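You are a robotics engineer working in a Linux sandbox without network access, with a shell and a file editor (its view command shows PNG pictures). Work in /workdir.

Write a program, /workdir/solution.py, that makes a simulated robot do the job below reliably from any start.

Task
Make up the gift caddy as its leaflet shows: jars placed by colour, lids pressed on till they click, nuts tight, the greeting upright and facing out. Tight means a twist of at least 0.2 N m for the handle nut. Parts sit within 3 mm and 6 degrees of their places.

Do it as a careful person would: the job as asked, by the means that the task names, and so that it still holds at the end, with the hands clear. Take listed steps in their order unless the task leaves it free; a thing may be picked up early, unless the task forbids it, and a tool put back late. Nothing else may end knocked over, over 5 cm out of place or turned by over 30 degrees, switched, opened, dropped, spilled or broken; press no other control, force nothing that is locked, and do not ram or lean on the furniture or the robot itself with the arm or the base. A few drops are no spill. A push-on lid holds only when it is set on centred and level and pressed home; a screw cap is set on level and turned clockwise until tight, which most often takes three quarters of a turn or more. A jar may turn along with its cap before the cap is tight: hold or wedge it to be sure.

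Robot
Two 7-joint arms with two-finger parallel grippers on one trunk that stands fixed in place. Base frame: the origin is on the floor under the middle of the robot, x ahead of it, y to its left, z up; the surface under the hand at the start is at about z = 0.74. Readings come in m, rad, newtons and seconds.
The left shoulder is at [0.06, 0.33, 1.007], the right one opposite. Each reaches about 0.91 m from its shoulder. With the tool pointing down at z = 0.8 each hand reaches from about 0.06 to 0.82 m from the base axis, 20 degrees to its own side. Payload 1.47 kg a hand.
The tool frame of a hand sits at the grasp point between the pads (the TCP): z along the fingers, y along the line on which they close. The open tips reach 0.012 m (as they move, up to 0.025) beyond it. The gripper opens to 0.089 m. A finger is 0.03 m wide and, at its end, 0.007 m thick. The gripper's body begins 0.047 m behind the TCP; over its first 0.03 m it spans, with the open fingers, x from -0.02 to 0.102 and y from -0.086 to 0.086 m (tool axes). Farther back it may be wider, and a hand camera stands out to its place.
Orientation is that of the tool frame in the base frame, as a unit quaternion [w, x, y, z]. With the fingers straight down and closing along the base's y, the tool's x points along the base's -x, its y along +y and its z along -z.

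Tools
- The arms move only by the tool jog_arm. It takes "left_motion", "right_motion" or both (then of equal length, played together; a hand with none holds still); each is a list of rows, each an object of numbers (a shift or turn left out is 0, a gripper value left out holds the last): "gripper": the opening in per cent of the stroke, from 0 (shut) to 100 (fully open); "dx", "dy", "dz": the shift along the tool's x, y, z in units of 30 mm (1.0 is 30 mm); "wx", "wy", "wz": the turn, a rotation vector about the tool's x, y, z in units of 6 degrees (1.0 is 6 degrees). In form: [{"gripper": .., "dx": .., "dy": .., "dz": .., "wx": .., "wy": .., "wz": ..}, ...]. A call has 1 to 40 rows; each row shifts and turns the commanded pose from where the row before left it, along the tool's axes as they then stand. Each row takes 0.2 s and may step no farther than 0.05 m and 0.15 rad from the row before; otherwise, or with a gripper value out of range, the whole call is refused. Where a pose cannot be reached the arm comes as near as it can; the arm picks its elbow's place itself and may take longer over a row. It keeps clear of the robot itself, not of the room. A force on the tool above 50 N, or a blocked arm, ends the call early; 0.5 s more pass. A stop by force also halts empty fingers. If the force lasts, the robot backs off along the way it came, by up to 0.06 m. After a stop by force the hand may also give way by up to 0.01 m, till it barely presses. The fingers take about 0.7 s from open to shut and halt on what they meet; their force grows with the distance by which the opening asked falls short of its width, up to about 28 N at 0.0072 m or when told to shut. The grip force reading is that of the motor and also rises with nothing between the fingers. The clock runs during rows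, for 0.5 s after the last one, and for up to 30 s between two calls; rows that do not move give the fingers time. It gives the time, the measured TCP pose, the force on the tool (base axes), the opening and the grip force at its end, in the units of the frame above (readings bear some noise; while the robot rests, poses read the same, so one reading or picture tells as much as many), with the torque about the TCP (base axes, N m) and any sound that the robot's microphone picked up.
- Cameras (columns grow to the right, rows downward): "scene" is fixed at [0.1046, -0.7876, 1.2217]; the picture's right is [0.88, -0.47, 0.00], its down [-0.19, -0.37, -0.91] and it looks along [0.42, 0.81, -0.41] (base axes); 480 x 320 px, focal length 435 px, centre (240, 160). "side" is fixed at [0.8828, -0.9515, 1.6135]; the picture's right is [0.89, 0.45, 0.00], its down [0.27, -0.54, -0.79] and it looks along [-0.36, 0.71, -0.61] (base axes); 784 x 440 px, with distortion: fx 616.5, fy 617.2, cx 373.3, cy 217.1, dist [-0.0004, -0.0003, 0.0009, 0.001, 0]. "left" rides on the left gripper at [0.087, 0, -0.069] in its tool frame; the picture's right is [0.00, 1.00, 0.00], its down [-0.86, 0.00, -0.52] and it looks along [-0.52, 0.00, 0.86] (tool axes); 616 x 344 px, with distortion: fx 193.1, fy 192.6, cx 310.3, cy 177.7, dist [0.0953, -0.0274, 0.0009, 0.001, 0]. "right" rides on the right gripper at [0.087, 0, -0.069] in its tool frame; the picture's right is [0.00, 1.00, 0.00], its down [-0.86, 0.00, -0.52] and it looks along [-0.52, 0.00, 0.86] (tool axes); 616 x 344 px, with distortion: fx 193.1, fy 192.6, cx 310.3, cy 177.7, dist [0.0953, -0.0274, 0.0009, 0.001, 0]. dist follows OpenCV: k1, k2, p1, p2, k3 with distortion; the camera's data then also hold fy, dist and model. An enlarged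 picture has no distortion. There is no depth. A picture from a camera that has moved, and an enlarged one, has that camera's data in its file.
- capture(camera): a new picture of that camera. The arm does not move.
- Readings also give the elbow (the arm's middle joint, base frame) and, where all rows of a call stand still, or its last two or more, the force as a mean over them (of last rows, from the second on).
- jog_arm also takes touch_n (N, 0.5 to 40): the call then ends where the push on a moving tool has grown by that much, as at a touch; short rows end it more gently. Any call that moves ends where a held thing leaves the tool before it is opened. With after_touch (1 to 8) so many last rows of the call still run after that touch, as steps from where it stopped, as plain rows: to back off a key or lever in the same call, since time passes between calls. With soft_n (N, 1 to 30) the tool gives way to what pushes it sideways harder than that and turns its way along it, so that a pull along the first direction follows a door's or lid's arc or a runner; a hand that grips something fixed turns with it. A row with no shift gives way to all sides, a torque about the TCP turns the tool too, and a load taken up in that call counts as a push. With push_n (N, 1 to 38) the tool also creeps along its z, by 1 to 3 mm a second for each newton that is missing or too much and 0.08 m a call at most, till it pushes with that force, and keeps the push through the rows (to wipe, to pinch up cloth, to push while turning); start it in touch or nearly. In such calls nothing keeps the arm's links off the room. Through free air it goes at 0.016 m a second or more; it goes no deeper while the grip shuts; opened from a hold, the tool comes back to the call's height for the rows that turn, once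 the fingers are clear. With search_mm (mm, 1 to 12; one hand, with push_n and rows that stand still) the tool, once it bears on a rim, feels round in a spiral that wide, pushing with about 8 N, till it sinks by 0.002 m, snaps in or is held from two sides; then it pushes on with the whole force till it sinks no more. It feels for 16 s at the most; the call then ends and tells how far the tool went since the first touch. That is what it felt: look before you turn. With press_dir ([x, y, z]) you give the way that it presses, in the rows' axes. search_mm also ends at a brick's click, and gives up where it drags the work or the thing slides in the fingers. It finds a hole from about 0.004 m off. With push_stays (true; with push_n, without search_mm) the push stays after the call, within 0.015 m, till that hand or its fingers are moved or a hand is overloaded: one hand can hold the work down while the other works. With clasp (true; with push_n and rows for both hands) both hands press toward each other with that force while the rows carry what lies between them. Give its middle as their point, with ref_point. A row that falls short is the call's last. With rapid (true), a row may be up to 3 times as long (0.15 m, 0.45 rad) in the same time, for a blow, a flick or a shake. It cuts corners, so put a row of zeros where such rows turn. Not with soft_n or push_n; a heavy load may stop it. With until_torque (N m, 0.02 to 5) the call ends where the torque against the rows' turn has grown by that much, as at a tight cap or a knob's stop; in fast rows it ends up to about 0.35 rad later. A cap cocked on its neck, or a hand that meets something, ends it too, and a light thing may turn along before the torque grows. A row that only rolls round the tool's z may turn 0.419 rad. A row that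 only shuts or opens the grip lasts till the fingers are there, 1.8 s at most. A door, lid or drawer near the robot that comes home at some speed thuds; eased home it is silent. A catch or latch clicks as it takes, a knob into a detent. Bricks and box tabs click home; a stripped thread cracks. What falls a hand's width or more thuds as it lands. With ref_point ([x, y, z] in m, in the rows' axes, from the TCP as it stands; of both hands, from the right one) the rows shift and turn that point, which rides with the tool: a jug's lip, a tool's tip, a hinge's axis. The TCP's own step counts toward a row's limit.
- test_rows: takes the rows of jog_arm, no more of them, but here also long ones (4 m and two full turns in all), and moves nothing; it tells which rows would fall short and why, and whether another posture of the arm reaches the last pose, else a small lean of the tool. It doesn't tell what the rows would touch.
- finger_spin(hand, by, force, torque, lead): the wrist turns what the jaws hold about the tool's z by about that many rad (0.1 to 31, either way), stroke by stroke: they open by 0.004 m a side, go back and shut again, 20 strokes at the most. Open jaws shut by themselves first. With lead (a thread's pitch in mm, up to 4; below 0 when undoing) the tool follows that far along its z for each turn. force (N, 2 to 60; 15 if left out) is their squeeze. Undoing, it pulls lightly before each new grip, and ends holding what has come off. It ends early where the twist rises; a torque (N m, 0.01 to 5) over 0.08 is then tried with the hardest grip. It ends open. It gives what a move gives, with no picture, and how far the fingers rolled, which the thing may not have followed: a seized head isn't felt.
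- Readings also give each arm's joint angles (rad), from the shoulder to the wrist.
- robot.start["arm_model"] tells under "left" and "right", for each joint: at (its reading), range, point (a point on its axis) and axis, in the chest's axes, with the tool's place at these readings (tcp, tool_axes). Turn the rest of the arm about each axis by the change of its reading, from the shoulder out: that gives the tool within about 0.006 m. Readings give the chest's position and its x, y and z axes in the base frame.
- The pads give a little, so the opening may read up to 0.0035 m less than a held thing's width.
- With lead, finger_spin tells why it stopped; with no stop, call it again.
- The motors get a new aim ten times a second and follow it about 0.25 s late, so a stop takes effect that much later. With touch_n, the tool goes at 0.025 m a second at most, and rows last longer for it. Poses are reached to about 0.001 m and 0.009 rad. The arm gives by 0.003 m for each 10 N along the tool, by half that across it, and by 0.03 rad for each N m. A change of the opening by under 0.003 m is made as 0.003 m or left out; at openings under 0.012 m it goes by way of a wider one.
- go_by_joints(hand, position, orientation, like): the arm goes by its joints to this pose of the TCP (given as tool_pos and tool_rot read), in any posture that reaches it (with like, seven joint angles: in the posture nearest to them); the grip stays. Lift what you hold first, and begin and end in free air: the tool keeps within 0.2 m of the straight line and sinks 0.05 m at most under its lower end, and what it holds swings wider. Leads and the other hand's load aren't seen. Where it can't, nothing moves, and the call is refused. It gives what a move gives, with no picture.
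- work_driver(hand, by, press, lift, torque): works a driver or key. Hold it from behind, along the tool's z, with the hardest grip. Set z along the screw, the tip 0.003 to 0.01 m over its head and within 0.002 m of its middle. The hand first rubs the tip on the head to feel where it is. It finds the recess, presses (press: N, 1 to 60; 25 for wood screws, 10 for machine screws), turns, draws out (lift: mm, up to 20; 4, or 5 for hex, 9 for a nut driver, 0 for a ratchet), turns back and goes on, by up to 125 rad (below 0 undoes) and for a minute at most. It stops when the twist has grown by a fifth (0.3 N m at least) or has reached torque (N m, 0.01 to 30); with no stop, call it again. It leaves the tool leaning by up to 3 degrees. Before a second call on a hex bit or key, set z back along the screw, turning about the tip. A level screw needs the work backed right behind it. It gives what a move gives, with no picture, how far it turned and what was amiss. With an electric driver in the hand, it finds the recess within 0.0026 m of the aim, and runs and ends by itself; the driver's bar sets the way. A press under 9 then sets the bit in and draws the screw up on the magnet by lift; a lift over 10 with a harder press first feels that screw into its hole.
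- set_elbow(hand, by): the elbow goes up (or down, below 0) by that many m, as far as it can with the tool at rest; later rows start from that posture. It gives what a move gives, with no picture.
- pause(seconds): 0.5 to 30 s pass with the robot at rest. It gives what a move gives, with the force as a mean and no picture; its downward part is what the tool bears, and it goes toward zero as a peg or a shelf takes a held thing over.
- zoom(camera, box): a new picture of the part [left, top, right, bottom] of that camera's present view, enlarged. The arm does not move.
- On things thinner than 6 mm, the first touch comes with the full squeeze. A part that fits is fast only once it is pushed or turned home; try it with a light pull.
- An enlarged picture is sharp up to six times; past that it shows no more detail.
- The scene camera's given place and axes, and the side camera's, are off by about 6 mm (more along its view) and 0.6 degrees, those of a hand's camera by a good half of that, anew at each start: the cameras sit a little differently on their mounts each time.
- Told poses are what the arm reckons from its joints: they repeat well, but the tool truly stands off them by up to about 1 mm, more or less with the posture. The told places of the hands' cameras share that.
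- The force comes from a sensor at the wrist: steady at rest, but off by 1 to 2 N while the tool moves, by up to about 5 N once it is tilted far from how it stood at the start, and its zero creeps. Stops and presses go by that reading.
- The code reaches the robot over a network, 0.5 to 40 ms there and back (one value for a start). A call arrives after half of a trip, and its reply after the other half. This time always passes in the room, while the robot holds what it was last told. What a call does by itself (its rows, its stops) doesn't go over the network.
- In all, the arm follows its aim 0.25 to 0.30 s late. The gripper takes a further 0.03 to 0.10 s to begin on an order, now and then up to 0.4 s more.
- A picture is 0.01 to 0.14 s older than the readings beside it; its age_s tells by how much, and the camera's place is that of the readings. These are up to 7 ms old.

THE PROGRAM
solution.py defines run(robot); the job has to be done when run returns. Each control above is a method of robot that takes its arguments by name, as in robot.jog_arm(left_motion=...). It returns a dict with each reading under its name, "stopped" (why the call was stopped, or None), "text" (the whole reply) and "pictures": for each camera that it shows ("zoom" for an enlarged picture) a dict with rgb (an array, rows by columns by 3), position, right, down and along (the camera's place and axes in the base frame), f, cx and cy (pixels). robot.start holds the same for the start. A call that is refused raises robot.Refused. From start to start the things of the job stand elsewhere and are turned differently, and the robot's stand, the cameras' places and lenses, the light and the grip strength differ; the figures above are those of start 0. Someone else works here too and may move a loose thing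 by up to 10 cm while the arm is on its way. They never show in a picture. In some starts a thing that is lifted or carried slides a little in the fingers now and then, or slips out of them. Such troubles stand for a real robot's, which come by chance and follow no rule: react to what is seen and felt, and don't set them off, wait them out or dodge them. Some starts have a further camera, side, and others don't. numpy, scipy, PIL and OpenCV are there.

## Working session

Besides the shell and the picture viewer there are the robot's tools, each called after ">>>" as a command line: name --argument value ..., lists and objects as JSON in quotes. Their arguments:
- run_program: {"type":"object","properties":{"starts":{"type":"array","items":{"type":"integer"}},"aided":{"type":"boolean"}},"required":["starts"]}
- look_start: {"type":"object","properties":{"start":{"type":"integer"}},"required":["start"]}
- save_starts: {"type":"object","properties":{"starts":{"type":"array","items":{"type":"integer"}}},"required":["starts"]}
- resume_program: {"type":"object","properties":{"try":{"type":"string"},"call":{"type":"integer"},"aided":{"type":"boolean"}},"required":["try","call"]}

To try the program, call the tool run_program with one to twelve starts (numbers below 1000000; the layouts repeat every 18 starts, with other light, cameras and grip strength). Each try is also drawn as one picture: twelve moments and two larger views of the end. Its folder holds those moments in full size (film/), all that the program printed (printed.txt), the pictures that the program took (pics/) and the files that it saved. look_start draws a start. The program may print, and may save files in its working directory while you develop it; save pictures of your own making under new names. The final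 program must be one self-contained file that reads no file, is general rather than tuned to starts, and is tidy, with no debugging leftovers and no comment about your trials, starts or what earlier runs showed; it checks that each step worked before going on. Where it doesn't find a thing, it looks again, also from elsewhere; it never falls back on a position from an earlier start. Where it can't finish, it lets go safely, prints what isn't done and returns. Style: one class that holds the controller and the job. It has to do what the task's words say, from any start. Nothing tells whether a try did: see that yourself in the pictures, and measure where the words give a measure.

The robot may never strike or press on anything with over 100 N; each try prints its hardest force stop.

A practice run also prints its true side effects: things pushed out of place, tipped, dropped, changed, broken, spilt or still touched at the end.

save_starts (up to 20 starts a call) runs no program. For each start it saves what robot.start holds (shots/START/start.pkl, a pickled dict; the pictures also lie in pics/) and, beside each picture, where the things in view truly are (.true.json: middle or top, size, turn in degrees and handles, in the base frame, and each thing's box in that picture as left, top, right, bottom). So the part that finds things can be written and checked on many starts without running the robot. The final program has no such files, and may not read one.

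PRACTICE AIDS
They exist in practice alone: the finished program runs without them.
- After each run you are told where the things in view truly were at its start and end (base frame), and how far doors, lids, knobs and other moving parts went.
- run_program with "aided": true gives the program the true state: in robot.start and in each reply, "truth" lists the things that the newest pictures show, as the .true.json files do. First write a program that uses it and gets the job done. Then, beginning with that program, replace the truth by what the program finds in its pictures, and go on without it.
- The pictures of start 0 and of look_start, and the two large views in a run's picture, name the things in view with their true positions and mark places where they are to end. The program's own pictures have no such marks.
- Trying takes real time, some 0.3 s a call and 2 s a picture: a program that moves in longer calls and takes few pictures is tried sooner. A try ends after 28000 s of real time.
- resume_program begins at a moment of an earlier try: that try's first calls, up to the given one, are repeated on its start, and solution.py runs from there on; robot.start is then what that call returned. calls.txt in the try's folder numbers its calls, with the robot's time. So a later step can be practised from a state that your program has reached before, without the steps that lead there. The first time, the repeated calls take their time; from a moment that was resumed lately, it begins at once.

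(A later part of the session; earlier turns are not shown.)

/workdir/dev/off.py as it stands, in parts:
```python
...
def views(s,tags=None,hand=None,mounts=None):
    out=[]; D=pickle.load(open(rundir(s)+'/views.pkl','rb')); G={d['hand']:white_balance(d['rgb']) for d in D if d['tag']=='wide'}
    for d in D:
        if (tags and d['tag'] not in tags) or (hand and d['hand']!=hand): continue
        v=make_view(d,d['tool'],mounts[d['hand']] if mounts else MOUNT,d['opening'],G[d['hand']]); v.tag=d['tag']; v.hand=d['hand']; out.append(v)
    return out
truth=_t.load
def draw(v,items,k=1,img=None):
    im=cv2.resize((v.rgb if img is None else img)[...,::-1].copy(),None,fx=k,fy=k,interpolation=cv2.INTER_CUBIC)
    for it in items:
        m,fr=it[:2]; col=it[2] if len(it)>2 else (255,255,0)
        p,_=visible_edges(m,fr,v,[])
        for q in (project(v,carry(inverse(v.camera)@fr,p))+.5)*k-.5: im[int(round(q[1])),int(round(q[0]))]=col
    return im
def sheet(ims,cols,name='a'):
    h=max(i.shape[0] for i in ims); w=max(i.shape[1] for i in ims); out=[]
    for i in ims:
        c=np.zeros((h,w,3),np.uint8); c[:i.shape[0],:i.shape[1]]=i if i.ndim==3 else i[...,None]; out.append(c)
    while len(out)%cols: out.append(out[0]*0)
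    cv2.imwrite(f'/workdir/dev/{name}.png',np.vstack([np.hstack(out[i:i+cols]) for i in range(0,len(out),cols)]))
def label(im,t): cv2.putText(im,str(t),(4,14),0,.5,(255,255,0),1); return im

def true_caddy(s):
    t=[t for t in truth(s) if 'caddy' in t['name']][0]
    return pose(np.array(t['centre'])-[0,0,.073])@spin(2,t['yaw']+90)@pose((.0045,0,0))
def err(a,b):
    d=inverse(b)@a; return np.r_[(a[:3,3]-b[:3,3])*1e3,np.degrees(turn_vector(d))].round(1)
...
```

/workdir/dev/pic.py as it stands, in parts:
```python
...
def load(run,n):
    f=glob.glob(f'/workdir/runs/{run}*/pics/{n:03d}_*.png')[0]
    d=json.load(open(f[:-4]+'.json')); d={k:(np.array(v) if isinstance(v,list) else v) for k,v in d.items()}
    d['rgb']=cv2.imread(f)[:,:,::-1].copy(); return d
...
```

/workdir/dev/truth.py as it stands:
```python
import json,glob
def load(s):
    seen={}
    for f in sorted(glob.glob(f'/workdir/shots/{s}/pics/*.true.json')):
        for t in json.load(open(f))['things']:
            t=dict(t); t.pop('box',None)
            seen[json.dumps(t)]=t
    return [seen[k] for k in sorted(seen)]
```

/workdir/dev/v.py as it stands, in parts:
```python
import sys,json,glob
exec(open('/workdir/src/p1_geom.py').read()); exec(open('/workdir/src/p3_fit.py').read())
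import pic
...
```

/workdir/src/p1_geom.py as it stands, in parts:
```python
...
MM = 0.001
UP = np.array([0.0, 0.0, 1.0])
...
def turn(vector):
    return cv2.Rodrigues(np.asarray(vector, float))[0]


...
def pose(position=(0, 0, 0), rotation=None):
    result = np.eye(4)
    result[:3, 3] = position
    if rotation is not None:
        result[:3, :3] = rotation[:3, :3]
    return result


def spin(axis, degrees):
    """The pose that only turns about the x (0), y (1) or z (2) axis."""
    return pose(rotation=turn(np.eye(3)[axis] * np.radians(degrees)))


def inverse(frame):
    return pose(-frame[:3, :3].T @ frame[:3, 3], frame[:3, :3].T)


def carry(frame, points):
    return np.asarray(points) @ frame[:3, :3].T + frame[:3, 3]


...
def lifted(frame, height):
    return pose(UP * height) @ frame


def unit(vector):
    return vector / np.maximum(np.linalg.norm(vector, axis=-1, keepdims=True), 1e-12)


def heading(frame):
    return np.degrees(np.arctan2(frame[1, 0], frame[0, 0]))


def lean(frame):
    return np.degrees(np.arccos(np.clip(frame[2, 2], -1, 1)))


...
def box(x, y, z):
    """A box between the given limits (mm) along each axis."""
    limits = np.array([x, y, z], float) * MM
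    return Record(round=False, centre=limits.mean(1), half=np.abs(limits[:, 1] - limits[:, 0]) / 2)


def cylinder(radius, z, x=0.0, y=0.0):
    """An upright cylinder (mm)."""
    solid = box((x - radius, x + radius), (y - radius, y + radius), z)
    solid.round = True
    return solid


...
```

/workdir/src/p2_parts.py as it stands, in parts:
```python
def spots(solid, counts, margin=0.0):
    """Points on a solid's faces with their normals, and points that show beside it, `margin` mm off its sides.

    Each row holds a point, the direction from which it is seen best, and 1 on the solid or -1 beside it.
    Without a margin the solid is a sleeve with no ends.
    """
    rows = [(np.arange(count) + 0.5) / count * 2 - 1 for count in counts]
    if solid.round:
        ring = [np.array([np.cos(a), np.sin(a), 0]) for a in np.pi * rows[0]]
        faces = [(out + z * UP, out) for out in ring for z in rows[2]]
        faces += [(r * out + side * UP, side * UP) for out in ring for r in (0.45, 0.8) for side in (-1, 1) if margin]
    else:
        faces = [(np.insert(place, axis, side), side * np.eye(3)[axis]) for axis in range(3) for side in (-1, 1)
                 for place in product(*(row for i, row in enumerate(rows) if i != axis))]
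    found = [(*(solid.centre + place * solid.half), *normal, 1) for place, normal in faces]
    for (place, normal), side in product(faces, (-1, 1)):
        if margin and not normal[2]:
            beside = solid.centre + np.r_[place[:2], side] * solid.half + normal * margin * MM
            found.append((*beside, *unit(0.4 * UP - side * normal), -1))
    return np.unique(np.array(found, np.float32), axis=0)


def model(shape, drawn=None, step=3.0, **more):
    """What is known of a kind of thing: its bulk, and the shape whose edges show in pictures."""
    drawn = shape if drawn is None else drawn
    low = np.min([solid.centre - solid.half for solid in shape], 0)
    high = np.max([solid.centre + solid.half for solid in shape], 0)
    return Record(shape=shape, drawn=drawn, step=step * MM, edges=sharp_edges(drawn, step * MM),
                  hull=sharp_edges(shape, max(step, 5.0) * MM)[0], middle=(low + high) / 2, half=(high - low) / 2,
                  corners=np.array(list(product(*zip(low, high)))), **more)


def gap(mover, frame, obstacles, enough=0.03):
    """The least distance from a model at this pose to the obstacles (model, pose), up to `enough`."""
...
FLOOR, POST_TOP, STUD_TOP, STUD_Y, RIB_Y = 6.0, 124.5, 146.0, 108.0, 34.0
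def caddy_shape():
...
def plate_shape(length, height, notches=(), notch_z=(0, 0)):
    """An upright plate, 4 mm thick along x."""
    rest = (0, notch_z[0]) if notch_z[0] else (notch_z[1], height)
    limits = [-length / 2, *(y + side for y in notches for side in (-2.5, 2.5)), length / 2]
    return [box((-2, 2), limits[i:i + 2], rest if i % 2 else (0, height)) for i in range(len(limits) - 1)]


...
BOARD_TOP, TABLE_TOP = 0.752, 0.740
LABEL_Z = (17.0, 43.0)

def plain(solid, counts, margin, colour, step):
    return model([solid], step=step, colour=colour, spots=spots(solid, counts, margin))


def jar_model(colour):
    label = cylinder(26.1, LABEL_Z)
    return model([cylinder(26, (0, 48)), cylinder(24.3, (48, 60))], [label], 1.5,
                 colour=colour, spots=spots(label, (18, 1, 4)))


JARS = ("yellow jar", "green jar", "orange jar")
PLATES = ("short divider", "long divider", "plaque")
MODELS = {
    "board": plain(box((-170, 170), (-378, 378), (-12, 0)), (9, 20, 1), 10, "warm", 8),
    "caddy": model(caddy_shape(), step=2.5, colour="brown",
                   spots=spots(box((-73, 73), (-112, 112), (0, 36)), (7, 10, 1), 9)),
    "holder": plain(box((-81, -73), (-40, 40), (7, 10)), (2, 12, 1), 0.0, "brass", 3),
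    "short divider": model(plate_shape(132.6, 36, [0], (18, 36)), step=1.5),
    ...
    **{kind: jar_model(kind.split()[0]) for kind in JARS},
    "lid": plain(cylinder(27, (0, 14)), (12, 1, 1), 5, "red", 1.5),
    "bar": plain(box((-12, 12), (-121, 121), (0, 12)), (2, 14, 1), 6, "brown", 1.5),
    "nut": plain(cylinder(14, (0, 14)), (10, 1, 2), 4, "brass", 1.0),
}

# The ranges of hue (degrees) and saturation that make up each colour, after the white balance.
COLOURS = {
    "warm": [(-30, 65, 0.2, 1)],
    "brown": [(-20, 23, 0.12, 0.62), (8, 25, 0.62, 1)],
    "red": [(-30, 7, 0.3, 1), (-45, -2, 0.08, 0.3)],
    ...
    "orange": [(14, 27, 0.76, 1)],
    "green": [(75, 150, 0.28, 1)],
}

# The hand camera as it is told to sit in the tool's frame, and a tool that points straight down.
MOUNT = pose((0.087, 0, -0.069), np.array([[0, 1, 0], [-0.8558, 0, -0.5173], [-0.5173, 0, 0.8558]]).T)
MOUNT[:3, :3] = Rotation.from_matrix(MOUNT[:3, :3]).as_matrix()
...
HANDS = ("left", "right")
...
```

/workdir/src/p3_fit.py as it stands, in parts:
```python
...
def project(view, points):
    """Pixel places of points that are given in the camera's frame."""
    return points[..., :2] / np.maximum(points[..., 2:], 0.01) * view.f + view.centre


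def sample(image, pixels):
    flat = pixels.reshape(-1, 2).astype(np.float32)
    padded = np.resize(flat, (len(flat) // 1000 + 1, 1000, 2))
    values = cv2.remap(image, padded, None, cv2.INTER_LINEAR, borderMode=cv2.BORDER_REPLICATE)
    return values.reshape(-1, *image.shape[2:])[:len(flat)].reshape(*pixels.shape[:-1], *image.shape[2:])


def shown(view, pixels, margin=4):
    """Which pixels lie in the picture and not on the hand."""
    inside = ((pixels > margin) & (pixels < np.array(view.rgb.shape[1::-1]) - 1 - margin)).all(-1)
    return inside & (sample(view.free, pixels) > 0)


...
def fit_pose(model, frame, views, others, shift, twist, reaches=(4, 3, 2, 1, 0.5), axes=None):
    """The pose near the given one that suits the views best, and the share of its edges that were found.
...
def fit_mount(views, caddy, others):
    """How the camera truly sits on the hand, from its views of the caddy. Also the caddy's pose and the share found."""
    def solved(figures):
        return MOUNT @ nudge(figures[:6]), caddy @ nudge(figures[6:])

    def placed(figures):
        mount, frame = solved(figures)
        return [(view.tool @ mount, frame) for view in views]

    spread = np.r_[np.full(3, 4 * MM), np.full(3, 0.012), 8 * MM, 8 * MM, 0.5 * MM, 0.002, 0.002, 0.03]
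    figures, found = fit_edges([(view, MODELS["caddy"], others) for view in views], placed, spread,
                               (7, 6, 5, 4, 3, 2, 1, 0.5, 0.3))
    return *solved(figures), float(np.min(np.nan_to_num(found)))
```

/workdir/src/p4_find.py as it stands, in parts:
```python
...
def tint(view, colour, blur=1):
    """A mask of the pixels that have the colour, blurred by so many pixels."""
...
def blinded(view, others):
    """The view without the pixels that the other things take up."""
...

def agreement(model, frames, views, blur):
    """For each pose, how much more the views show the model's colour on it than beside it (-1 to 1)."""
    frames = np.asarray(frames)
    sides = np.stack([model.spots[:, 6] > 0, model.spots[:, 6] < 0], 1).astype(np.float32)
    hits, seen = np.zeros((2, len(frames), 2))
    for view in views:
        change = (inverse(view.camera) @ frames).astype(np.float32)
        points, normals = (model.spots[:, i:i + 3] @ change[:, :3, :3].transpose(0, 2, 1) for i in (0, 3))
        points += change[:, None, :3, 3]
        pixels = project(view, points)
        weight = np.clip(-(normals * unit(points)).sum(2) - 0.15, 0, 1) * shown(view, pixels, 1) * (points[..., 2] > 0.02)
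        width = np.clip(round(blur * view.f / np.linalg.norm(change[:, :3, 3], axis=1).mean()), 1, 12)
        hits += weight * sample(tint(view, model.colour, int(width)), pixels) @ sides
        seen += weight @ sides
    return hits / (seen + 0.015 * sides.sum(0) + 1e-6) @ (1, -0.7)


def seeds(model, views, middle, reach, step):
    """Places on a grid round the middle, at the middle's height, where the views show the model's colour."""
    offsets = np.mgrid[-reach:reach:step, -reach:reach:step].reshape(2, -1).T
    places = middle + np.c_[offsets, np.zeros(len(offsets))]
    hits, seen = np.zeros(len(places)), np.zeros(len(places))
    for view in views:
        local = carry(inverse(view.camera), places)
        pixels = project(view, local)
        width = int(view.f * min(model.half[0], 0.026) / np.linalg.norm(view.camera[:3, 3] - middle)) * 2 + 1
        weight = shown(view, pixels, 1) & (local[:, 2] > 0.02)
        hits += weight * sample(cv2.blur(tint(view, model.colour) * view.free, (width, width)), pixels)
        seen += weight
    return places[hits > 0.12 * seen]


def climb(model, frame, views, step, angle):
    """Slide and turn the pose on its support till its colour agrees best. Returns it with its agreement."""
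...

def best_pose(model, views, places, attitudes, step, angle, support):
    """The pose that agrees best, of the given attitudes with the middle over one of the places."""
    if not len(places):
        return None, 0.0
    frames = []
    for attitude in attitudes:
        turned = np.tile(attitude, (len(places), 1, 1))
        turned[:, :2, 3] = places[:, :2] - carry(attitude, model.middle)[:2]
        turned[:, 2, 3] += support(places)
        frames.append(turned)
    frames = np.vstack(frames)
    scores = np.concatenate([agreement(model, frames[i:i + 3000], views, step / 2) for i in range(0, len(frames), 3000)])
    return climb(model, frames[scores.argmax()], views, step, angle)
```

View /workdir/dev/a.png

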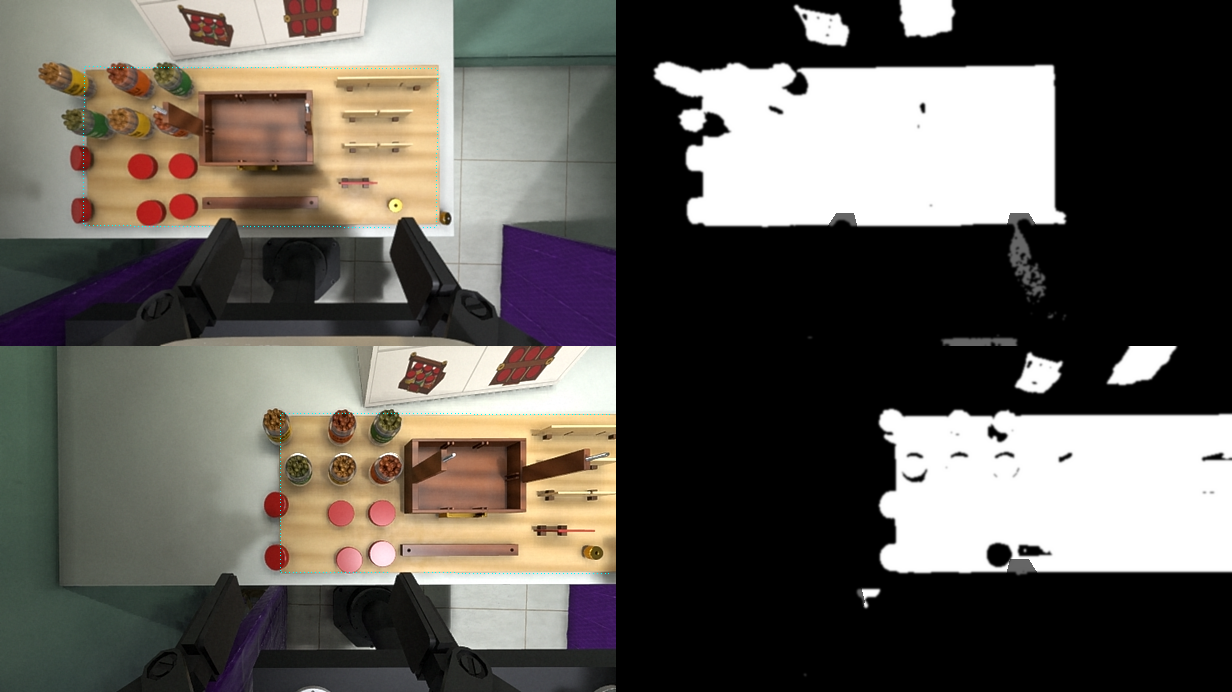

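```bash
cd /workdir; python3 - <<'E'
s=open('src/p2_parts.py').read()
s=s.replace('''def plain(solid, counts, margin, colour, step):
    return model([solid], step=step, colour=colour, spots=spots(solid, counts, margin))
''','''def plain(solid, counts, margin, step, *colours):
    return model([solid], step=step, colours=colours, spots=spots(solid, counts, margin))
''').replace("colour=colour, spots=spots(label","colours=(colour,), spots=spots(label")
s=s.replace('10, "warm", 8)','10, 8, "warm", "tan")').replace('colour="brown",','colours=("brown", "brown"),').replace('0.0, "brass", 3)','0, 3, "brass")')
s=s.replace('5, "red", 1.5)','5, 1.5, "red", "red")').replace('6, "brown", 1.5)','6, 1.5, "brown", "brown")').replace('4, "brass", 1.0)','4, 1.0, "brass", "brass")')
s=s.replace('''    "brown": [''','''    "tan": [(25, 42, 0.22, 0.6)],
    "brown": [''')
s=s.replace('''MODELS = {''','''# A model's colours are the one that shows on it and the one that should not show beside it.
MODELS = {''')
open('src/p2_parts.py','w').write(s)
s=open('src/p4_find.py').read()
s=s.replace('''        hits += weight * sample(tint(view, model.colour, int(width)), pixels) @ sides
''','''        for side, colour in enumerate(model.colours):
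            hits[:, side] += weight * sample(tint(view, colour, int(width)), pixels) @ sides[:, side]
''').replace("tint(view, model.colour) * view.free","tint(view, model.colours[0]) * view.free")
a=s.index('def best_pose(')
s=s[:a]+'''def beyond(board, points):
    """How far each point lies outside the board, along the board's x and y."""
    return np.abs(carry(inverse(board), points)[..., :2]) - MODELS["board"].half[:2]


def support(board, points, overhang=0.0):
    """The height of what lies under each point: the board or the table."""
    return np.where(beyond(board, points).max(-1) < overhang, BOARD_TOP, TABLE_TOP) if board is not None else BOARD_TOP


def attitudes(kind):
    """The ways in which a thing of this kind rests on a level surface."""
    if kind in JARS:
        return [pose()] + [pose((0, 0, 0.026)) @ spin(2, yaw) @ spin(1, 90) for yaw in range(0, 180, 20)]
    yaws = {"board": range(-15, 16, 5), "caddy": range(0, 180, 10), "bar": range(0, 180, 5)}
    return [spin(2, yaw) for yaw in yaws.get(kind, (0,))]


def candidates(kind, views, middle, reach, board, count=1):
    """Up to `count` poses near the middle where the views show such a thing, each with its agreement."""
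    model = MODELS[kind]
    step = float(np.clip(0.2 * model.half[0], 0.004, 0.014))
    places = seeds(model, views, np.r_[middle[:2], BOARD_TOP + model.middle[2]], reach, step)
    frames = np.zeros((0, 4, 4))
    for attitude in attitudes(kind):
        turned = np.tile(attitude, (len(places), 1, 1))
        turned[:, :2, 3] = places[:, :2] - carry(attitude, model.middle)[:2]
        turned[:, 2, 3] += support(board, places, 0.008)
        frames = np.vstack([frames, turned])
    scores = [score for first in range(0, len(frames), 2000)
              for score in agreement(model, frames[first:first + 2000], views, step / 2)]
    frames, found = frames[np.argsort(scores)[::-1]], []
    while len(frames) and len(found) < count:
        frame, score = climb(model, frames[0], views, step, 90 / len(attitudes(kind)) if len(attitudes(kind)) > 1 else 0)
        found.append((frame, score))
        middles = frames[:, :3, :3] @ model.middle + frames[:, :3, 3]
        frames = frames[np.linalg.norm(middles - carry(frame, model.middle), axis=1) > 1.6 * model.half[:2].max()]
    return found


def tipped(model, frame, board):
    """The pose of a flat thing that has tipped over the board's edge onto the table, or None where it cannot."""
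    outside = beyond(board, carry(frame, model.middle))
    axis = int(outside.argmax())
    outward = board[:3, axis] * np.sign(carry(inverse(board), frame[:3, 3])[axis])
    edge = board[:3, 3] + outward * MODELS["board"].half[axis]
    overhang = ((carry(frame, model.hull) - edge) @ outward).max()
    if outside.max() < -0.005 or overhang > 2 * model.half[0] + 0.02:
        return None
    angle = np.arcsin(min((BOARD_TOP - TABLE_TOP) / max(overhang, MM), 0.6))
    hinge = pose(edge, turn(np.cross(UP, outward) * angle)) @ pose(-edge)
    result = hinge @ lifted(frame, BOARD_TOP - frame[2, 3])
    return pose((carry(frame, model.middle) - carry(result, model.middle)) * (1, 1, 0)) @ result


def mouth_first(frame, views):
    """Above 0 if a lying jar's z points to its mouth: the label's large letters stand on that side."""
    heights = np.linspace(1, 9, 9)[:, None, None] * MM * UP
    ring = np.array([(np.cos(a), np.sin(a), 0) for a in np.radians(range(0, 360, 3))])
    balance = 0.0
    for view in views:
        change = inverse(view.camera) @ frame
        facing = -(unit(carry(change, 0.026 * ring + MODELS[JARS[0]].middle)) * (ring @ change[:3, :3].T)).sum(1)
        for side in (-1, 1):
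            pixels = project(view, carry(change, 0.026 * ring[facing > 0.4] + (np.mean(LABEL_Z) * MM * UP + side * heights)))
            tones = sample(view.tone, pixels)
            ink = np.linalg.norm(tones - np.median(tones, axis=0), axis=2)
            balance += side * (np.maximum(np.linalg.norm(np.diff(tones, axis=1), axis=2) - 2 * view.grain, 0)
                               * shown(view, pixels)[:, 1:]).sum()
    return balance


def settle(kind, frame, views, others, board):
    """The exact pose of a thing that rests near the given pose, and the share of its edges that show there."""
    model = MODELS[kind]
    outside = beyond(board, carry(frame, model.middle)).max()
    level = (4, 4, 0.3), (0.01, 0.01, 6)
    if kind in JARS:
        frame, found = fit_pose(model, frame, views, others, *level)
        if lean(frame) > 45 and mouth_first(frame, views) < 0:
            frame = frame @ pose(model.middle) @ spin(0, 180) @ pose(-model.middle)
        return frame, found
    frame = pose(frame[:3, 3] * (1, 1, 0), spin(2, heading(frame)))
    fits = [fit_pose(model, lifted(frame, height), views, others, *level)
            for height, possible in ((BOARD_TOP, outside < 0.006), (TABLE_TOP, outside > 0.006)) if possible]
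    leaning = tipped(model, lifted(frame, BOARD_TOP), board)
    if leaning is not None:
        fits.append(fit_pose(model, leaning, views, others, (4, 4, 1.5), (4, 4, 4)))
    return max(fits, key=lambda fit: fit[1])


'''
open('src/p4_find.py','w').write(s)
s=open('src/p3_fit.py').read()
s=s.replace("8 * MM, 8 * MM, 0.5 * MM, 0.002, 0.002, 0.03]","8 * MM, 8 * MM, 0.02 * MM, 0.001, 0.001, 0.03]")
open('src/p3_fit.py','w').write(s)
E
cd dev; cat > calib.py <<'E'
from off import *
M={}
for s in range(18):
    vs=views(s,['wide']); T=truth(s); M[s]={}
    b,sc=candidates('board',vs,np.array([.55,.05,.752]),.3,None)[0]
    c,sc2=candidates('caddy',vs,b[:3,3],.35,b)[0]
    c,_=fit_pose(MODELS['caddy'],c,vs,[],(10,10,.01),(.01,.01,3),(6,4,3,2,2))
    for h in HANDS:
        cv=views(s,None,h); mo,c2,f=fit_mount(cv,c,[])
        cv=views(s,None,h,{h:mo}); br=agreement(MODELS['holder'],[c2,c2@spin(2,180)],cv,.001)
        if br[1]>br[0]: mo,c2,f=fit_mount(cv,c2@spin(2,180),[])
        M[s][h]=mo; M[s][h+'caddy']=c2
    b2,f=fit_pose(MODELS['board'],b,views(s,['wide','tile'],None,M[s]),[(MODELS['caddy'],c2)],(10,10,.01),(.01,.01,2),(10,8,6,4,2,1))
    O=np.array([t for t in T if t['name']=='long divider'][0]['centre'])+[-.127,.26,0]; O[2]=.752
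    print(s,'board',err(b,pose(O))[[0,1,5]],round(sc,2),err(b2,pose(O))[[0,1,5]],round(f,2),err(c2,true_caddy(s)),round(sc2,2))
    M[s]['board']=b2
pickle.dump(M,open('mounts.pkl','wb'))
E
python3 calib.py
cat > parts.py <<'E'
from off import *
M=pickle.load(open('mounts.pkl','rb'))
NAME={'yellow jar':'plain roll jar','green jar':'seaweed roll jar','orange jar':'chilli roll jar','lid':'jar lid','bar':'carrying bar','nut':'handle nut'}
ims=[]
for s in map(int,sys.argv[1:]) if sys.argv[1:] else range(18):
    t0=time.time(); T=truth(s); b=M[s]['board']; vs=views(s,['wide','tile'],None,M[s]); av=views(s,None,None,M[s])
    others=[(MODELS['caddy'],M[s]['leftcaddy'])]; out=f'{s}:'
    for kind,n in (('green jar',2),('yellow jar',2),('orange jar',2),('lid',6),('bar',1),('nut',2)):
        bl=[blinded(v,others) for v in vs]
        C=candidates(kind,bl,b[:3,3]+[0,.08,0],.5,b,n+1); m=MODELS[kind]; out+=f' |{kind[:3]} '; new=[]
        out+=f'{min(c[1] for c in C[:n]):.2f}/{C[n][1] if len(C)>n else 0:.2f}'
        for fr,sc in C[:n]:
            f2,found=settle(kind,fr,vs,others,b); new.append((m,f2)); c=carry(f2,m.middle)
            t=min([t for t in T if t['name']==NAME[kind]],key=lambda t:np.linalg.norm(c-t['centre'])); e=(c-t['centre'])*1e3
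            if kind=='lid' and np.linalg.norm(e)>40:
                if lean(f2)>3: out+=f' (lean {lean(f2):.0f} {found:.2f})'
                continue
            if np.abs(e).max()>1.6 or abs(lean(f2)-t['tilt'])>3 or found<.4: out+=f" BAD{e.round(1)}{lean(f2):.0f}/{t['tilt']} f{found:.2f}"
            if t['tilt']==90: out+=f' mouth{f2[:2,2].round(1)} {mouth_first(f2,vs):.0f}'
        others+=new
    print(out,round(time.time()-t0))
    ims.append(label(draw(views(s,['wide'],'left',M[s])[0],others[1:]),s)[:270])
sheet(ims,3)
E
python3 parts.py
```

```text
0 board [7.  1.6 0. ] 0.96 [2.1 0.3 0.1] 0.95 [ 0.8  0.8 -0.  -0.1 -0.1  0.1] 0.92
1 board [-1.2 -4.6  1.7] 0.96 [ 1.6 -0.8 -0.1] 0.85 [ 0.5  0.3 -0.  -0.  -0.   0.1] 0.86
2 board [3.4 4.2 0. ] 0.97 [ 1.6 -0.2  0. ] 0.77 [ 0.6  0.3  0.   0.   0.  -0. ] 0.92
3 board [4.8 2.4 0. ] 0.94 [ 1.7 -0.4 -0. ] 0.85 [ 0.4  0.1  0.  -0.   0.  -0. ] 0.9
4 board [4.  3.2 0. ] 0.96 [2.9 0.4 0. ] 0.75 [ 0.7 -0.6 -0.  -0.1 -0.   0.1] 0.91
5 board [1.8 0.6 0. ] 0.95 [ 1.9 -1.5 -0. ] 0.76 [-0.4 -0.2  0.  -0.   0.   0. ] 0.94
6 board [8.2 0.8 0. ] 0.95 [1.8 1.2 0. ] 0.8 [ 0.6 -0.3 -0.  -0.  -0.  -0. ] 0.9
7 board [-2.8  8.   0. ] 0.97 [ 1.2 -0.   0. ] 0.8 [-0.4 -0.  -0.  -0.   0.1  0.1] 0.93
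8 board [ 6.  -0.8  0. ] 0.94 [ 1.4 -0.2  0.1] 0.79 [ 0.8 -0.1 -0.   0.   0.1  0.2] 0.92
9 board [ 0.6 -4.8  0. ] 0.96 [ 1.3 -0.5  0. ] 0.75 [ 0.9 -0.9 -0.  -0.   0.  -0.1] 0.9
10 board [-3.6  4.8  0. ] 0.95 [1.3 1.  0.2] 0.72 [ 0.7  1.3 -0.   0.  -0.   0.1] 0.91
11 board [-0.8 -5.2  0. ] 0.96 [1.6 0.2 0.1] 0.83 [ 0.6 -0.2 -0.  -0.   0.   0. ] 0.9
12 board [9.4 2.8 0. ] 0.96 [1.7 0.6 0.1] 0.78 [ 0.6  0.5 -0.  -0.   0.   0. ] 0.9
13 board [1.4 2.6 0. ] 0.96 [0.9 0.  0. ] 0.83 [ 0.5 -0.7  0.   0.  -0.  -0.1] 0.9
14 board [ 1.2 -6.2  0. ] 0.95 [ 1.1 -1.7  0.3] 0.77 [ 0.3 -0.9  0.  -0.1  0.   0.2] 0.89
15 board [1.2 6.6 0. ] 0.96 [1.8 0.6 0.1] 0.78 [ 0.6  0.4 -0.  -0.   0.   0. ] 0.89
16 board [-0.  4.  0.] 0.96 [1.4 0.4 0.3] 0.76 [ 0.5  0.7 -0.   0.  -0.  -0.3] 0.91
17 board [ 4.  -4.5  0. ] 0.95 [ 2.  -0.1  0.1] 0.73 [-0.   0.9 -0.   0.  -0.  -0.3] 0.9
0: |gre 0.68/0.25 |yel 0.63/0.48 mouth[ 1.  -0.1] 8 |ora 0.64/0.27 |lid 0.92/0.35 |bar 0.96/0.43 |nut 0.64/0.33 13
1: |gre 0.73/0.33 |yel 0.79/0.42 |ora 0.70/0.33 |lid 0.86/0.69 (lean 22 0.91) |bar 0.96/0.43 |nut 0.54/0.22 11
2: |gre 0.60/0.00 |yel 0.32/0.00 mouth[0.1 1. ] 8 BAD[-185.9 -452.5    0. ]0/0 f0.31 |ora 0.57/0.26 |lid 0.81/0.60 |bar 0.94/0.48 |nut 0.23/0.50 BAD[ 1.7  0.4 -0.4]26/28 f0.84 BAD[170.5 450.6   0. ]0/0 f0.64 16
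3: |gre 0.67/0.30 |yel 0.79/0.43 |ora 0.61/0.38 |lid 0.90/0.71 |bar 0.89/0.69 |nut 0.57/0.16 12
4: |gre 0.47/0.20 |yel 0.71/0.57 |ora 0.59/0.23 |lid 0.92/0.36 |bar 0.90/0.39 BAD[ 0.3 -1.4 -1.6]29/33 f0.95 |nut 0.71/0.27 11
5: |gre 0.66/0.28 BAD[ 0.3 -2.6 -0. ]0/0 f0.67 |yel 0.73/0.26 BAD[ 0.7 -2.2  0. ]0/0 f0.70 |ora 0.64/0.00 BAD[ 1.5 -2.7  0. ]0/0 f0.72 |lid 0.92/0.58 |bar 0.95/0.53 |nut 0.58/0.47 17
6: |gre 0.62/0.27 |yel 0.72/0.39 mouth[-0.1  1. ] 38 |ora 0.56/0.30 |lid 0.88/0.38 |bar 0.77/0.35 |nut 0.41/0.38 10
7: |gre 0.68/0.27 |yel 0.64/0.40 mouth[-0.1  1. ] 10 |ora 0.68/0.28 |lid 0.92/0.77 |bar 0.95/0.69 |nut 0.74/0.65 12
8: |gre 0.64/0.26 |yel 0.66/0.31 |ora 0.60/0.26 |lid 0.82/0.41 (lean 20 0.68) BAD[-1.   0.4 -1.5]17/23 f0.73 |bar 0.91/0.41 |nut 0.26/0.23 BAD[ 2.9 -2.4 -3. ]0/29 f0.69 10
9: |gre 0.72/0.26 |yel 0.76/0.32 mouth[ 1.  -0.1] 17 |ora 0.62/0.00 mouth[ 1. -0.] 6 |lid 0.85/0.80 (lean 20 0.82) |bar 0.95/0.50 |nut 0.53/0.34 BAD[-0.4  0.2  1.8]35/28 f0.85 15
10: |gre 0.60/0.25 BAD[-0.2  4.3 -0.2]0/0 f0.68 |yel 0.71/0.32 BAD[0.1 3.4 0.1]0/0 f0.65 |ora 0.56/0.26 |lid 0.86/0.76 BAD[-0.8  1.6 -1.9]18/24 f0.67 |bar 0.91/0.70 |nut 0.62/0.41 12
11: |gre 0.66/0.26 |yel 0.27/0.43 mouth[-0.  1.] 11 BAD[-163.4 -491.1   -0. ]0/0 f0.26 |ora 0.54/0.00 |lid 0.92/0.54 |bar 0.97/0.34 |nut 0.37/0.53 BAD[152.4 482.1  -0. ]0/0 f0.53 11
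12: |gre 0.57/0.26 |yel 0.78/0.32 BAD[0.1 2.1 0.8]90/90 f0.80 mouth[0. 1.] 10 |ora 0.71/0.28 |lid 0.93/0.44 |bar 0.97/0.35 |nut 0.50/0.33 9
13: |gre 0.71/0.26 |yel 0.73/0.42 BAD[-0.1  1.6 -0.1]90/90 f0.86 mouth[0.1 1. ] 32 |ora 0.72/0.38 |lid 0.87/0.66 (lean 23 0.92) |bar 0.93/0.41 |nut 0.47/0.25 10
14: |gre 0.72/0.28 |yel 0.72/0.29 |ora 0.67/0.28 |lid 0.90/0.74 |bar 0.94/0.50 |nut 0.52/0.24 16
15: |gre 0.63/0.20 mouth[0. 1.] 2 |yel 0.74/0.53 |ora 0.58/0.00 |lid 0.85/0.47 |bar 0.95/0.40 |nut 0.75/0.52 16
16: |gre 0.23/0.11 BAD[ 1.   5.2 -0.2]0/0 f0.62 BAD[-16.7 -27.6  -4. ]90/0 f0.35 |yel 0.75/0.44 mouth[1.  0.1] 4 BAD[1.1 3.4 0.1]0/0 f0.62 |ora 0.60/0.27 |lid 0.88/0.55 |bar 0.96/0.42 |nut 0.63/0.28 15
17: |gre 0.66/0.30 |yel 0.75/0.39 |ora 0.71/0.35 |lid 0.92/0.62 |bar 0.94/0.72 |nut 0.53/0.44 BAD[1.5 1.1 2.7]36/28 f0.75 13
```

```bash
cd /workdir; python3 - <<'E'
s=open('src/p2_parts.py').read()
a=s.index('def spots('); b=s.index('def model(')
s=s[:a]+'''def faces(solid, counts, top=True):
    """Points spread over a solid's sides and top, each in a row with the face's normal there."""
    rows = [(np.arange(count) + 0.5) / count * 2 - 1 for count in counts]
    if solid.round:
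        ring = [np.array([np.cos(a), np.sin(a), 0]) for a in np.pi * rows[0]]
        found = [(out + z * UP, out) for out in ring for z in rows[2]]
        found += [(r * out + UP, UP) for out in ring for r in (0.45, 0.8) if top]
    else:
        found = [(np.insert(place, axis, side), side * np.eye(3)[axis]) for axis in range(3) for side in (-1, 1)
                 for place in product(*(row for i, row in enumerate(rows) if i != axis))]
    return np.array([(*(solid.centre + place * solid.half), *normal) for place, normal in found], np.float32)


def fringe(solid, counts, margin):
    """Points that show beside a solid, `margin` mm off its sides, each with the way from which it is seen so."""
    sides = [row for row in faces(solid, (*counts[:2], 1)) if not row[5]]
    return np.array([(*(row[:3] + row[3:] * margin * MM + side * solid.half[2] * UP), *unit(0.4 * UP - side * row[3:]))
                     for row in sides for side in (-1, 1)], np.float32)


'''+s[b:]
a=s.index('def plain('); b=s.index('# The ranges of hue')
s=s[:a]+'''def plain(solid, counts, margin, step, colour, around=None, shape=None):
    """The model of a thing that has one colour all over."""
    return model(shape or [solid], step=step, painted=[(colour, faces(solid, counts))],
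                 beside=[(around or colour, fringe(solid, counts, margin))])


def jar_model(colour):
    label = cylinder(26.1, LABEL_Z)
    rolls = faces(cylinder(21, (0, 57)), (9, 1, 0))
    return model([cylinder(26, (0, 48)), cylinder(24.3, (48, 60))], [label], 1.5, beside=[],
                 painted=[(colour, faces(label, (18, 1, 4), top=False)), (colour + " rolls", rolls)])


JARS = ("yellow jar", "green jar", "orange jar")
PLATES = ("short divider", "long divider", "plaque")
MODELS = {
    "board": plain(box((-170, 170), (-378, 378), (-12, 0)), (9, 20, 1), 10, 8, "warm", "tan"),
    "caddy": plain(box((-73, 73), (-112, 112), (0, 36)), (7, 10, 1), 9, 2.5, "brown", shape=caddy_shape()),
    "holder": plain(box((-81, -73), (-40, 40), (7, 10)), (2, 12, 1), 10, 3, "brass"),
    "short divider": model(plate_shape(132.6, 36, [0], (18, 36)), step=1.5),
    "long divider": model(plate_shape(198, 36, [-RIB_Y, RIB_Y], (0, 18.5)), step=1.5),
    "plaque": model(plate_shape(70, 44), step=1.5),
    **{kind: jar_model(kind.split()[0]) for kind in JARS},
    "lid": plain(cylinder(27, (0, 14)), (12, 1, 1), 5, 1.5, "red"),
    "bar": plain(box((-12, 12), (-121, 121), (0, 12)), (2, 14, 1), 6, 1.5, "brown"),
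    "nut": plain(cylinder(14, (0, 14)), (10, 1, 2), 4, 1.0, "brass"),
}

'''+s[b:]
s=s.replace('''    "green": [(75, 150, 0.28, 1)],
''','''    "green": [(75, 150, 0.28, 1)],
    "yellow rolls": [(24, 35, 0.55, 1)],
    "orange rolls": [(10, 23, 0.55, 1)],
    "green rolls": [(41, 66, 0.36, 0.75)],
''')
open('src/p2_parts.py','w').write(s)
s=open('src/p4_find.py').read()
a=s.index('def agreement('); b=s.index('def seeds(')
s=s[:a]+'''def coloured_share(patches, frames, views, blur):
    """For each pose, the share of the patches' points that the views show in the patches' colours."""
    hits, seen = np.zeros((2, len(frames)))
    for view, (colour, rows) in product(views, patches):
        change = (inverse(view.camera) @ frames).astype(np.float32)
        points, normals = (rows[:, i:i + 3] @ change[:, :3, :3].transpose(0, 2, 1) for i in (0, 3))
        points += change[:, None, :3, 3]
        pixels = project(view, points)
        weight = np.clip(-(normals * unit(points)).sum(2) - 0.15, 0, 1) * shown(view, pixels, 1) * (points[..., 2] > 0.02)
        width = np.clip(round(blur * view.f / np.linalg.norm(change[:, :3, 3], axis=1).mean()), 1, 12)
        hits += (weight * sample(tint(view, colour, int(width)), pixels)).sum(1)
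        seen += weight.sum(1)
    return hits / (seen + 0.02 * sum(len(rows) for _, rows in patches) + 1e-6)


def agreement(model, frames, views, blur=MM):
    """For each pose, how much more the views show the model's colours on it than beside it (up to 1)."""
    frames = np.asarray(frames)
    return coloured_share(model.painted, frames, views, blur) - 0.7 * coloured_share(model.beside, frames, views, blur)


'''+s[b:]
s=s.replace("        hits += weight * sample(cv2.blur(tint(view, model.colours[0]) * view.free, (width, width)), pixels)\n","        mask = sum(tint(view, colour) for colour, _ in model.painted) * view.free\n        hits += weight * sample(cv2.blur(mask, (width, width)), pixels)\n")
s=s.replace("    return places[hits > 0.12 * seen]","    return places[hits > 0.25 * seen]")
s=s.replace("            ink = np.linalg.norm(tones - np.median(tones, axis=0), axis=2)\n","")
s+='''def find_parts(views, wanted, middle, reach, others, board):
    """The loose parts near the middle, as (kind, pose), up to the wanted number of each kind."""
    found = []
    for group in ((*JARS, "lid"), ("bar", "nut")):
        taken = others + [(MODELS[kind], frame) for kind, frame in found]
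        rest = [blinded(view, taken) for view in views]
        offers = []
        for kind in (kind for kind in group if wanted.get(kind)):
            for frame, score in candidates(kind, rest, middle, reach, board, wanted[kind] + 1):
                if score > 0.22:
                    frame, share = settle(kind, frame, views, taken, board)
                    offers.append((score + share, kind, frame))
        for quality, kind, frame in sorted(offers, key=lambda offer: -offer[0]):
            taken = others + [(MODELS[kind], frame) for kind, frame in found]
            if quality > 0.8 and sum(kind == other for other, _ in found) < wanted[kind] \\
                    and gap(MODELS[kind], frame, taken) > -0.005:
                found.append((kind, frame))
    return found


'''
open('src/p4_find.py','w').write(s)
E
cd dev; cat > parts.py <<'E'
from off import *
M=pickle.load(open('mounts.pkl','rb'))
NAME={'yellow jar':'plain roll jar','green jar':'seaweed roll jar','orange jar':'chilli roll jar','lid':'jar lid','bar':'carrying bar','nut':'handle nut'}
W={'green jar':2,'yellow jar':2,'orange jar':2,'lid':6,'bar':1,'nut':2}
ims=[]; world={}
for s in map(int,sys.argv[1:]) if sys.argv[1:] else range(18):
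    t0=time.time(); T=truth(s); b=M[s]['board']; vs=views(s,['wide','tile'],None,M[s])
    others=[(MODELS['caddy'],M[s]['leftcaddy'])]
    F=find_parts(vs,W,b[:3,3]+[0,.08,0],.5,others,b); out=f'{s}: {len(F)}'; world[s]=F
    for kind,f2 in F:
            m=MODELS[kind]; c=carry(f2,m.middle)
            t=min([t for t in T if t['name']==NAME[kind]],key=lambda t:np.linalg.norm(c-t['centre'])); e=(c-t['centre'])*1e3
            if kind=='lid' and np.linalg.norm(e)>40:
                if lean(f2)>3: out+=f' (lean {lean(f2):.0f})'
                continue
            if np.abs(e).max()>2 or abs(lean(f2)-t['tilt'])>4: out+=f" {kind[:3]}{e.round(1)}{lean(f2):.0f}/{t['tilt']}"
            if t['tilt']==90: out+=f' mouth{f2[:2,2].round(1)} {mouth_first(f2,vs):.0f}'
    print(out,round(time.time()-t0),'s')
    ims.append(label(draw(views(s,['wide'],'left',M[s])[0],[(MODELS[k],f) for k,f in F]),s)[:270])
sheet(ims,3)
if not sys.argv[1:]: pickle.dump(world,open('world.pkl','wb'))
E
python3 parts.py
```

```text
0: 15 mouth[ 1.  -0.1] 8 9 s
1: 15 (lean 22) 10 s
2: 15 mouth[0.1 1. ] 8 nut[ 0.2  0.1 -3. ]0/28 11 s
3: 15 10 s
4: 15 9 s
5: 15 yel[ 0.7 -2.6  0.1]0/0 yel[ 0.6 -2.2  0. ]0/0 ora[ 1.5 -2.7  0.1]0/0 gre[ 0.3 -2.7 -0. ]0/0 12 s
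6: 15 mouth[-0.1  1. ] 38 7 s
7: 15 mouth[-0.1  1. ] 10 10 s
8: 15 lid[-1.   0.4 -1.5]17/23 (lean 20) nut[ 2.9 -2.4 -3. ]0/29 8 s
9: 15 (lean 20) mouth[ 1. -0.] 6 mouth[ 1.  -0.1] 17 nut[-0.4  0.2  1.8]35/28 11 s
10: 15 lid[-0.8  1.6 -1.9]18/24 9 s
11: 15 mouth[-0.  1.] 11 nut[ 0.1 -4.8 -4.3]33/0 9 s
12: 15 yel[0.1 2.1 0.8]90/90 mouth[0. 1.] 10 8 s
13: 15 (lean 23) mouth[0.1 1. ] 32 8 s
14: 15 12 s
15: 15 mouth[0. 1.] 2 12 s
16: 15 mouth[1.  0.1] 4 11 s
17: 15 nut[1.5 1.1 2.7]36/28 10 s
```

```bash
cd /workdir/dev; cat > t.py <<'E'
from off import *
M=pickle.load(open('mounts.pkl','rb')); s=0; b=M[s]['board']; vs=views(s,['wide','tile'],None,M[s])
def rect(v,fr,W=.56,H=.34):
    u,w=np.meshgrid(np.arange(W/2,-W/2,-.001),np.arange(H-.04,-.04,-.001)); P=carry(fr,np.stack([0*u,u,w],-1))
    px=project(v,carry(inverse(v.camera),P)); return sample(v.rgb,px)*shown(v,px)[...,None]
best=[]
for x in np.arange(.19,.22,.004):
  for a in np.arange(10,50,2.):
    fr=b@pose((x,.05,-.012))@spin(1,a); A,B=[rect(v,fr).astype(np.float32).mean(2)[190:290,90:470] for v in vs if v.tag=='wide']
    k=(A>0)&(B>0); best.append((np.corrcoef(A[k],B[k])[0,1],x,a))
best.sort(reverse=True); print(best[:5]); _,x,a=best[0]; fr=b@pose((x,.05,-.012))@spin(1,a)
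ims=[rect(v,fr)[...,::-1].astype(np.uint8).copy() for v in vs if v.tag=='wide']
import pickle
st=pickle.load(open('/workdir/shots/0/start.pkl','rb'))['pictures']['side']
cam=pose(st['position'],np.array([st['right'],st['down'],st['along']]).T)
v=Record(rgb=st['rgb'],f=st['f'],centre=np.array([st['cx'],st['cy']]),camera=cam,free=np.ones(st['rgb'].shape[:2],np.uint8)); ims.append(rect(v,fr)[...,::-1].astype(np.uint8).copy())
sheet(ims,3)
E
python3 t.py
```

```text
[(np.float64(0.9828185907756264), np.float64(0.202), np.float64(28.0)), (np.float64(0.9814845153537133), np.float64(0.198), np.float64(30.0)), (np.float64(0.9700533996717475), np.float64(0.198), np.float64(32.0)), (np.float64(0.9667727228707784), np.float64(0.194), np.float64(34.0)), (np.float64(0.9594781420185555), np.float64(0.202), np.float64(26.0))]
```

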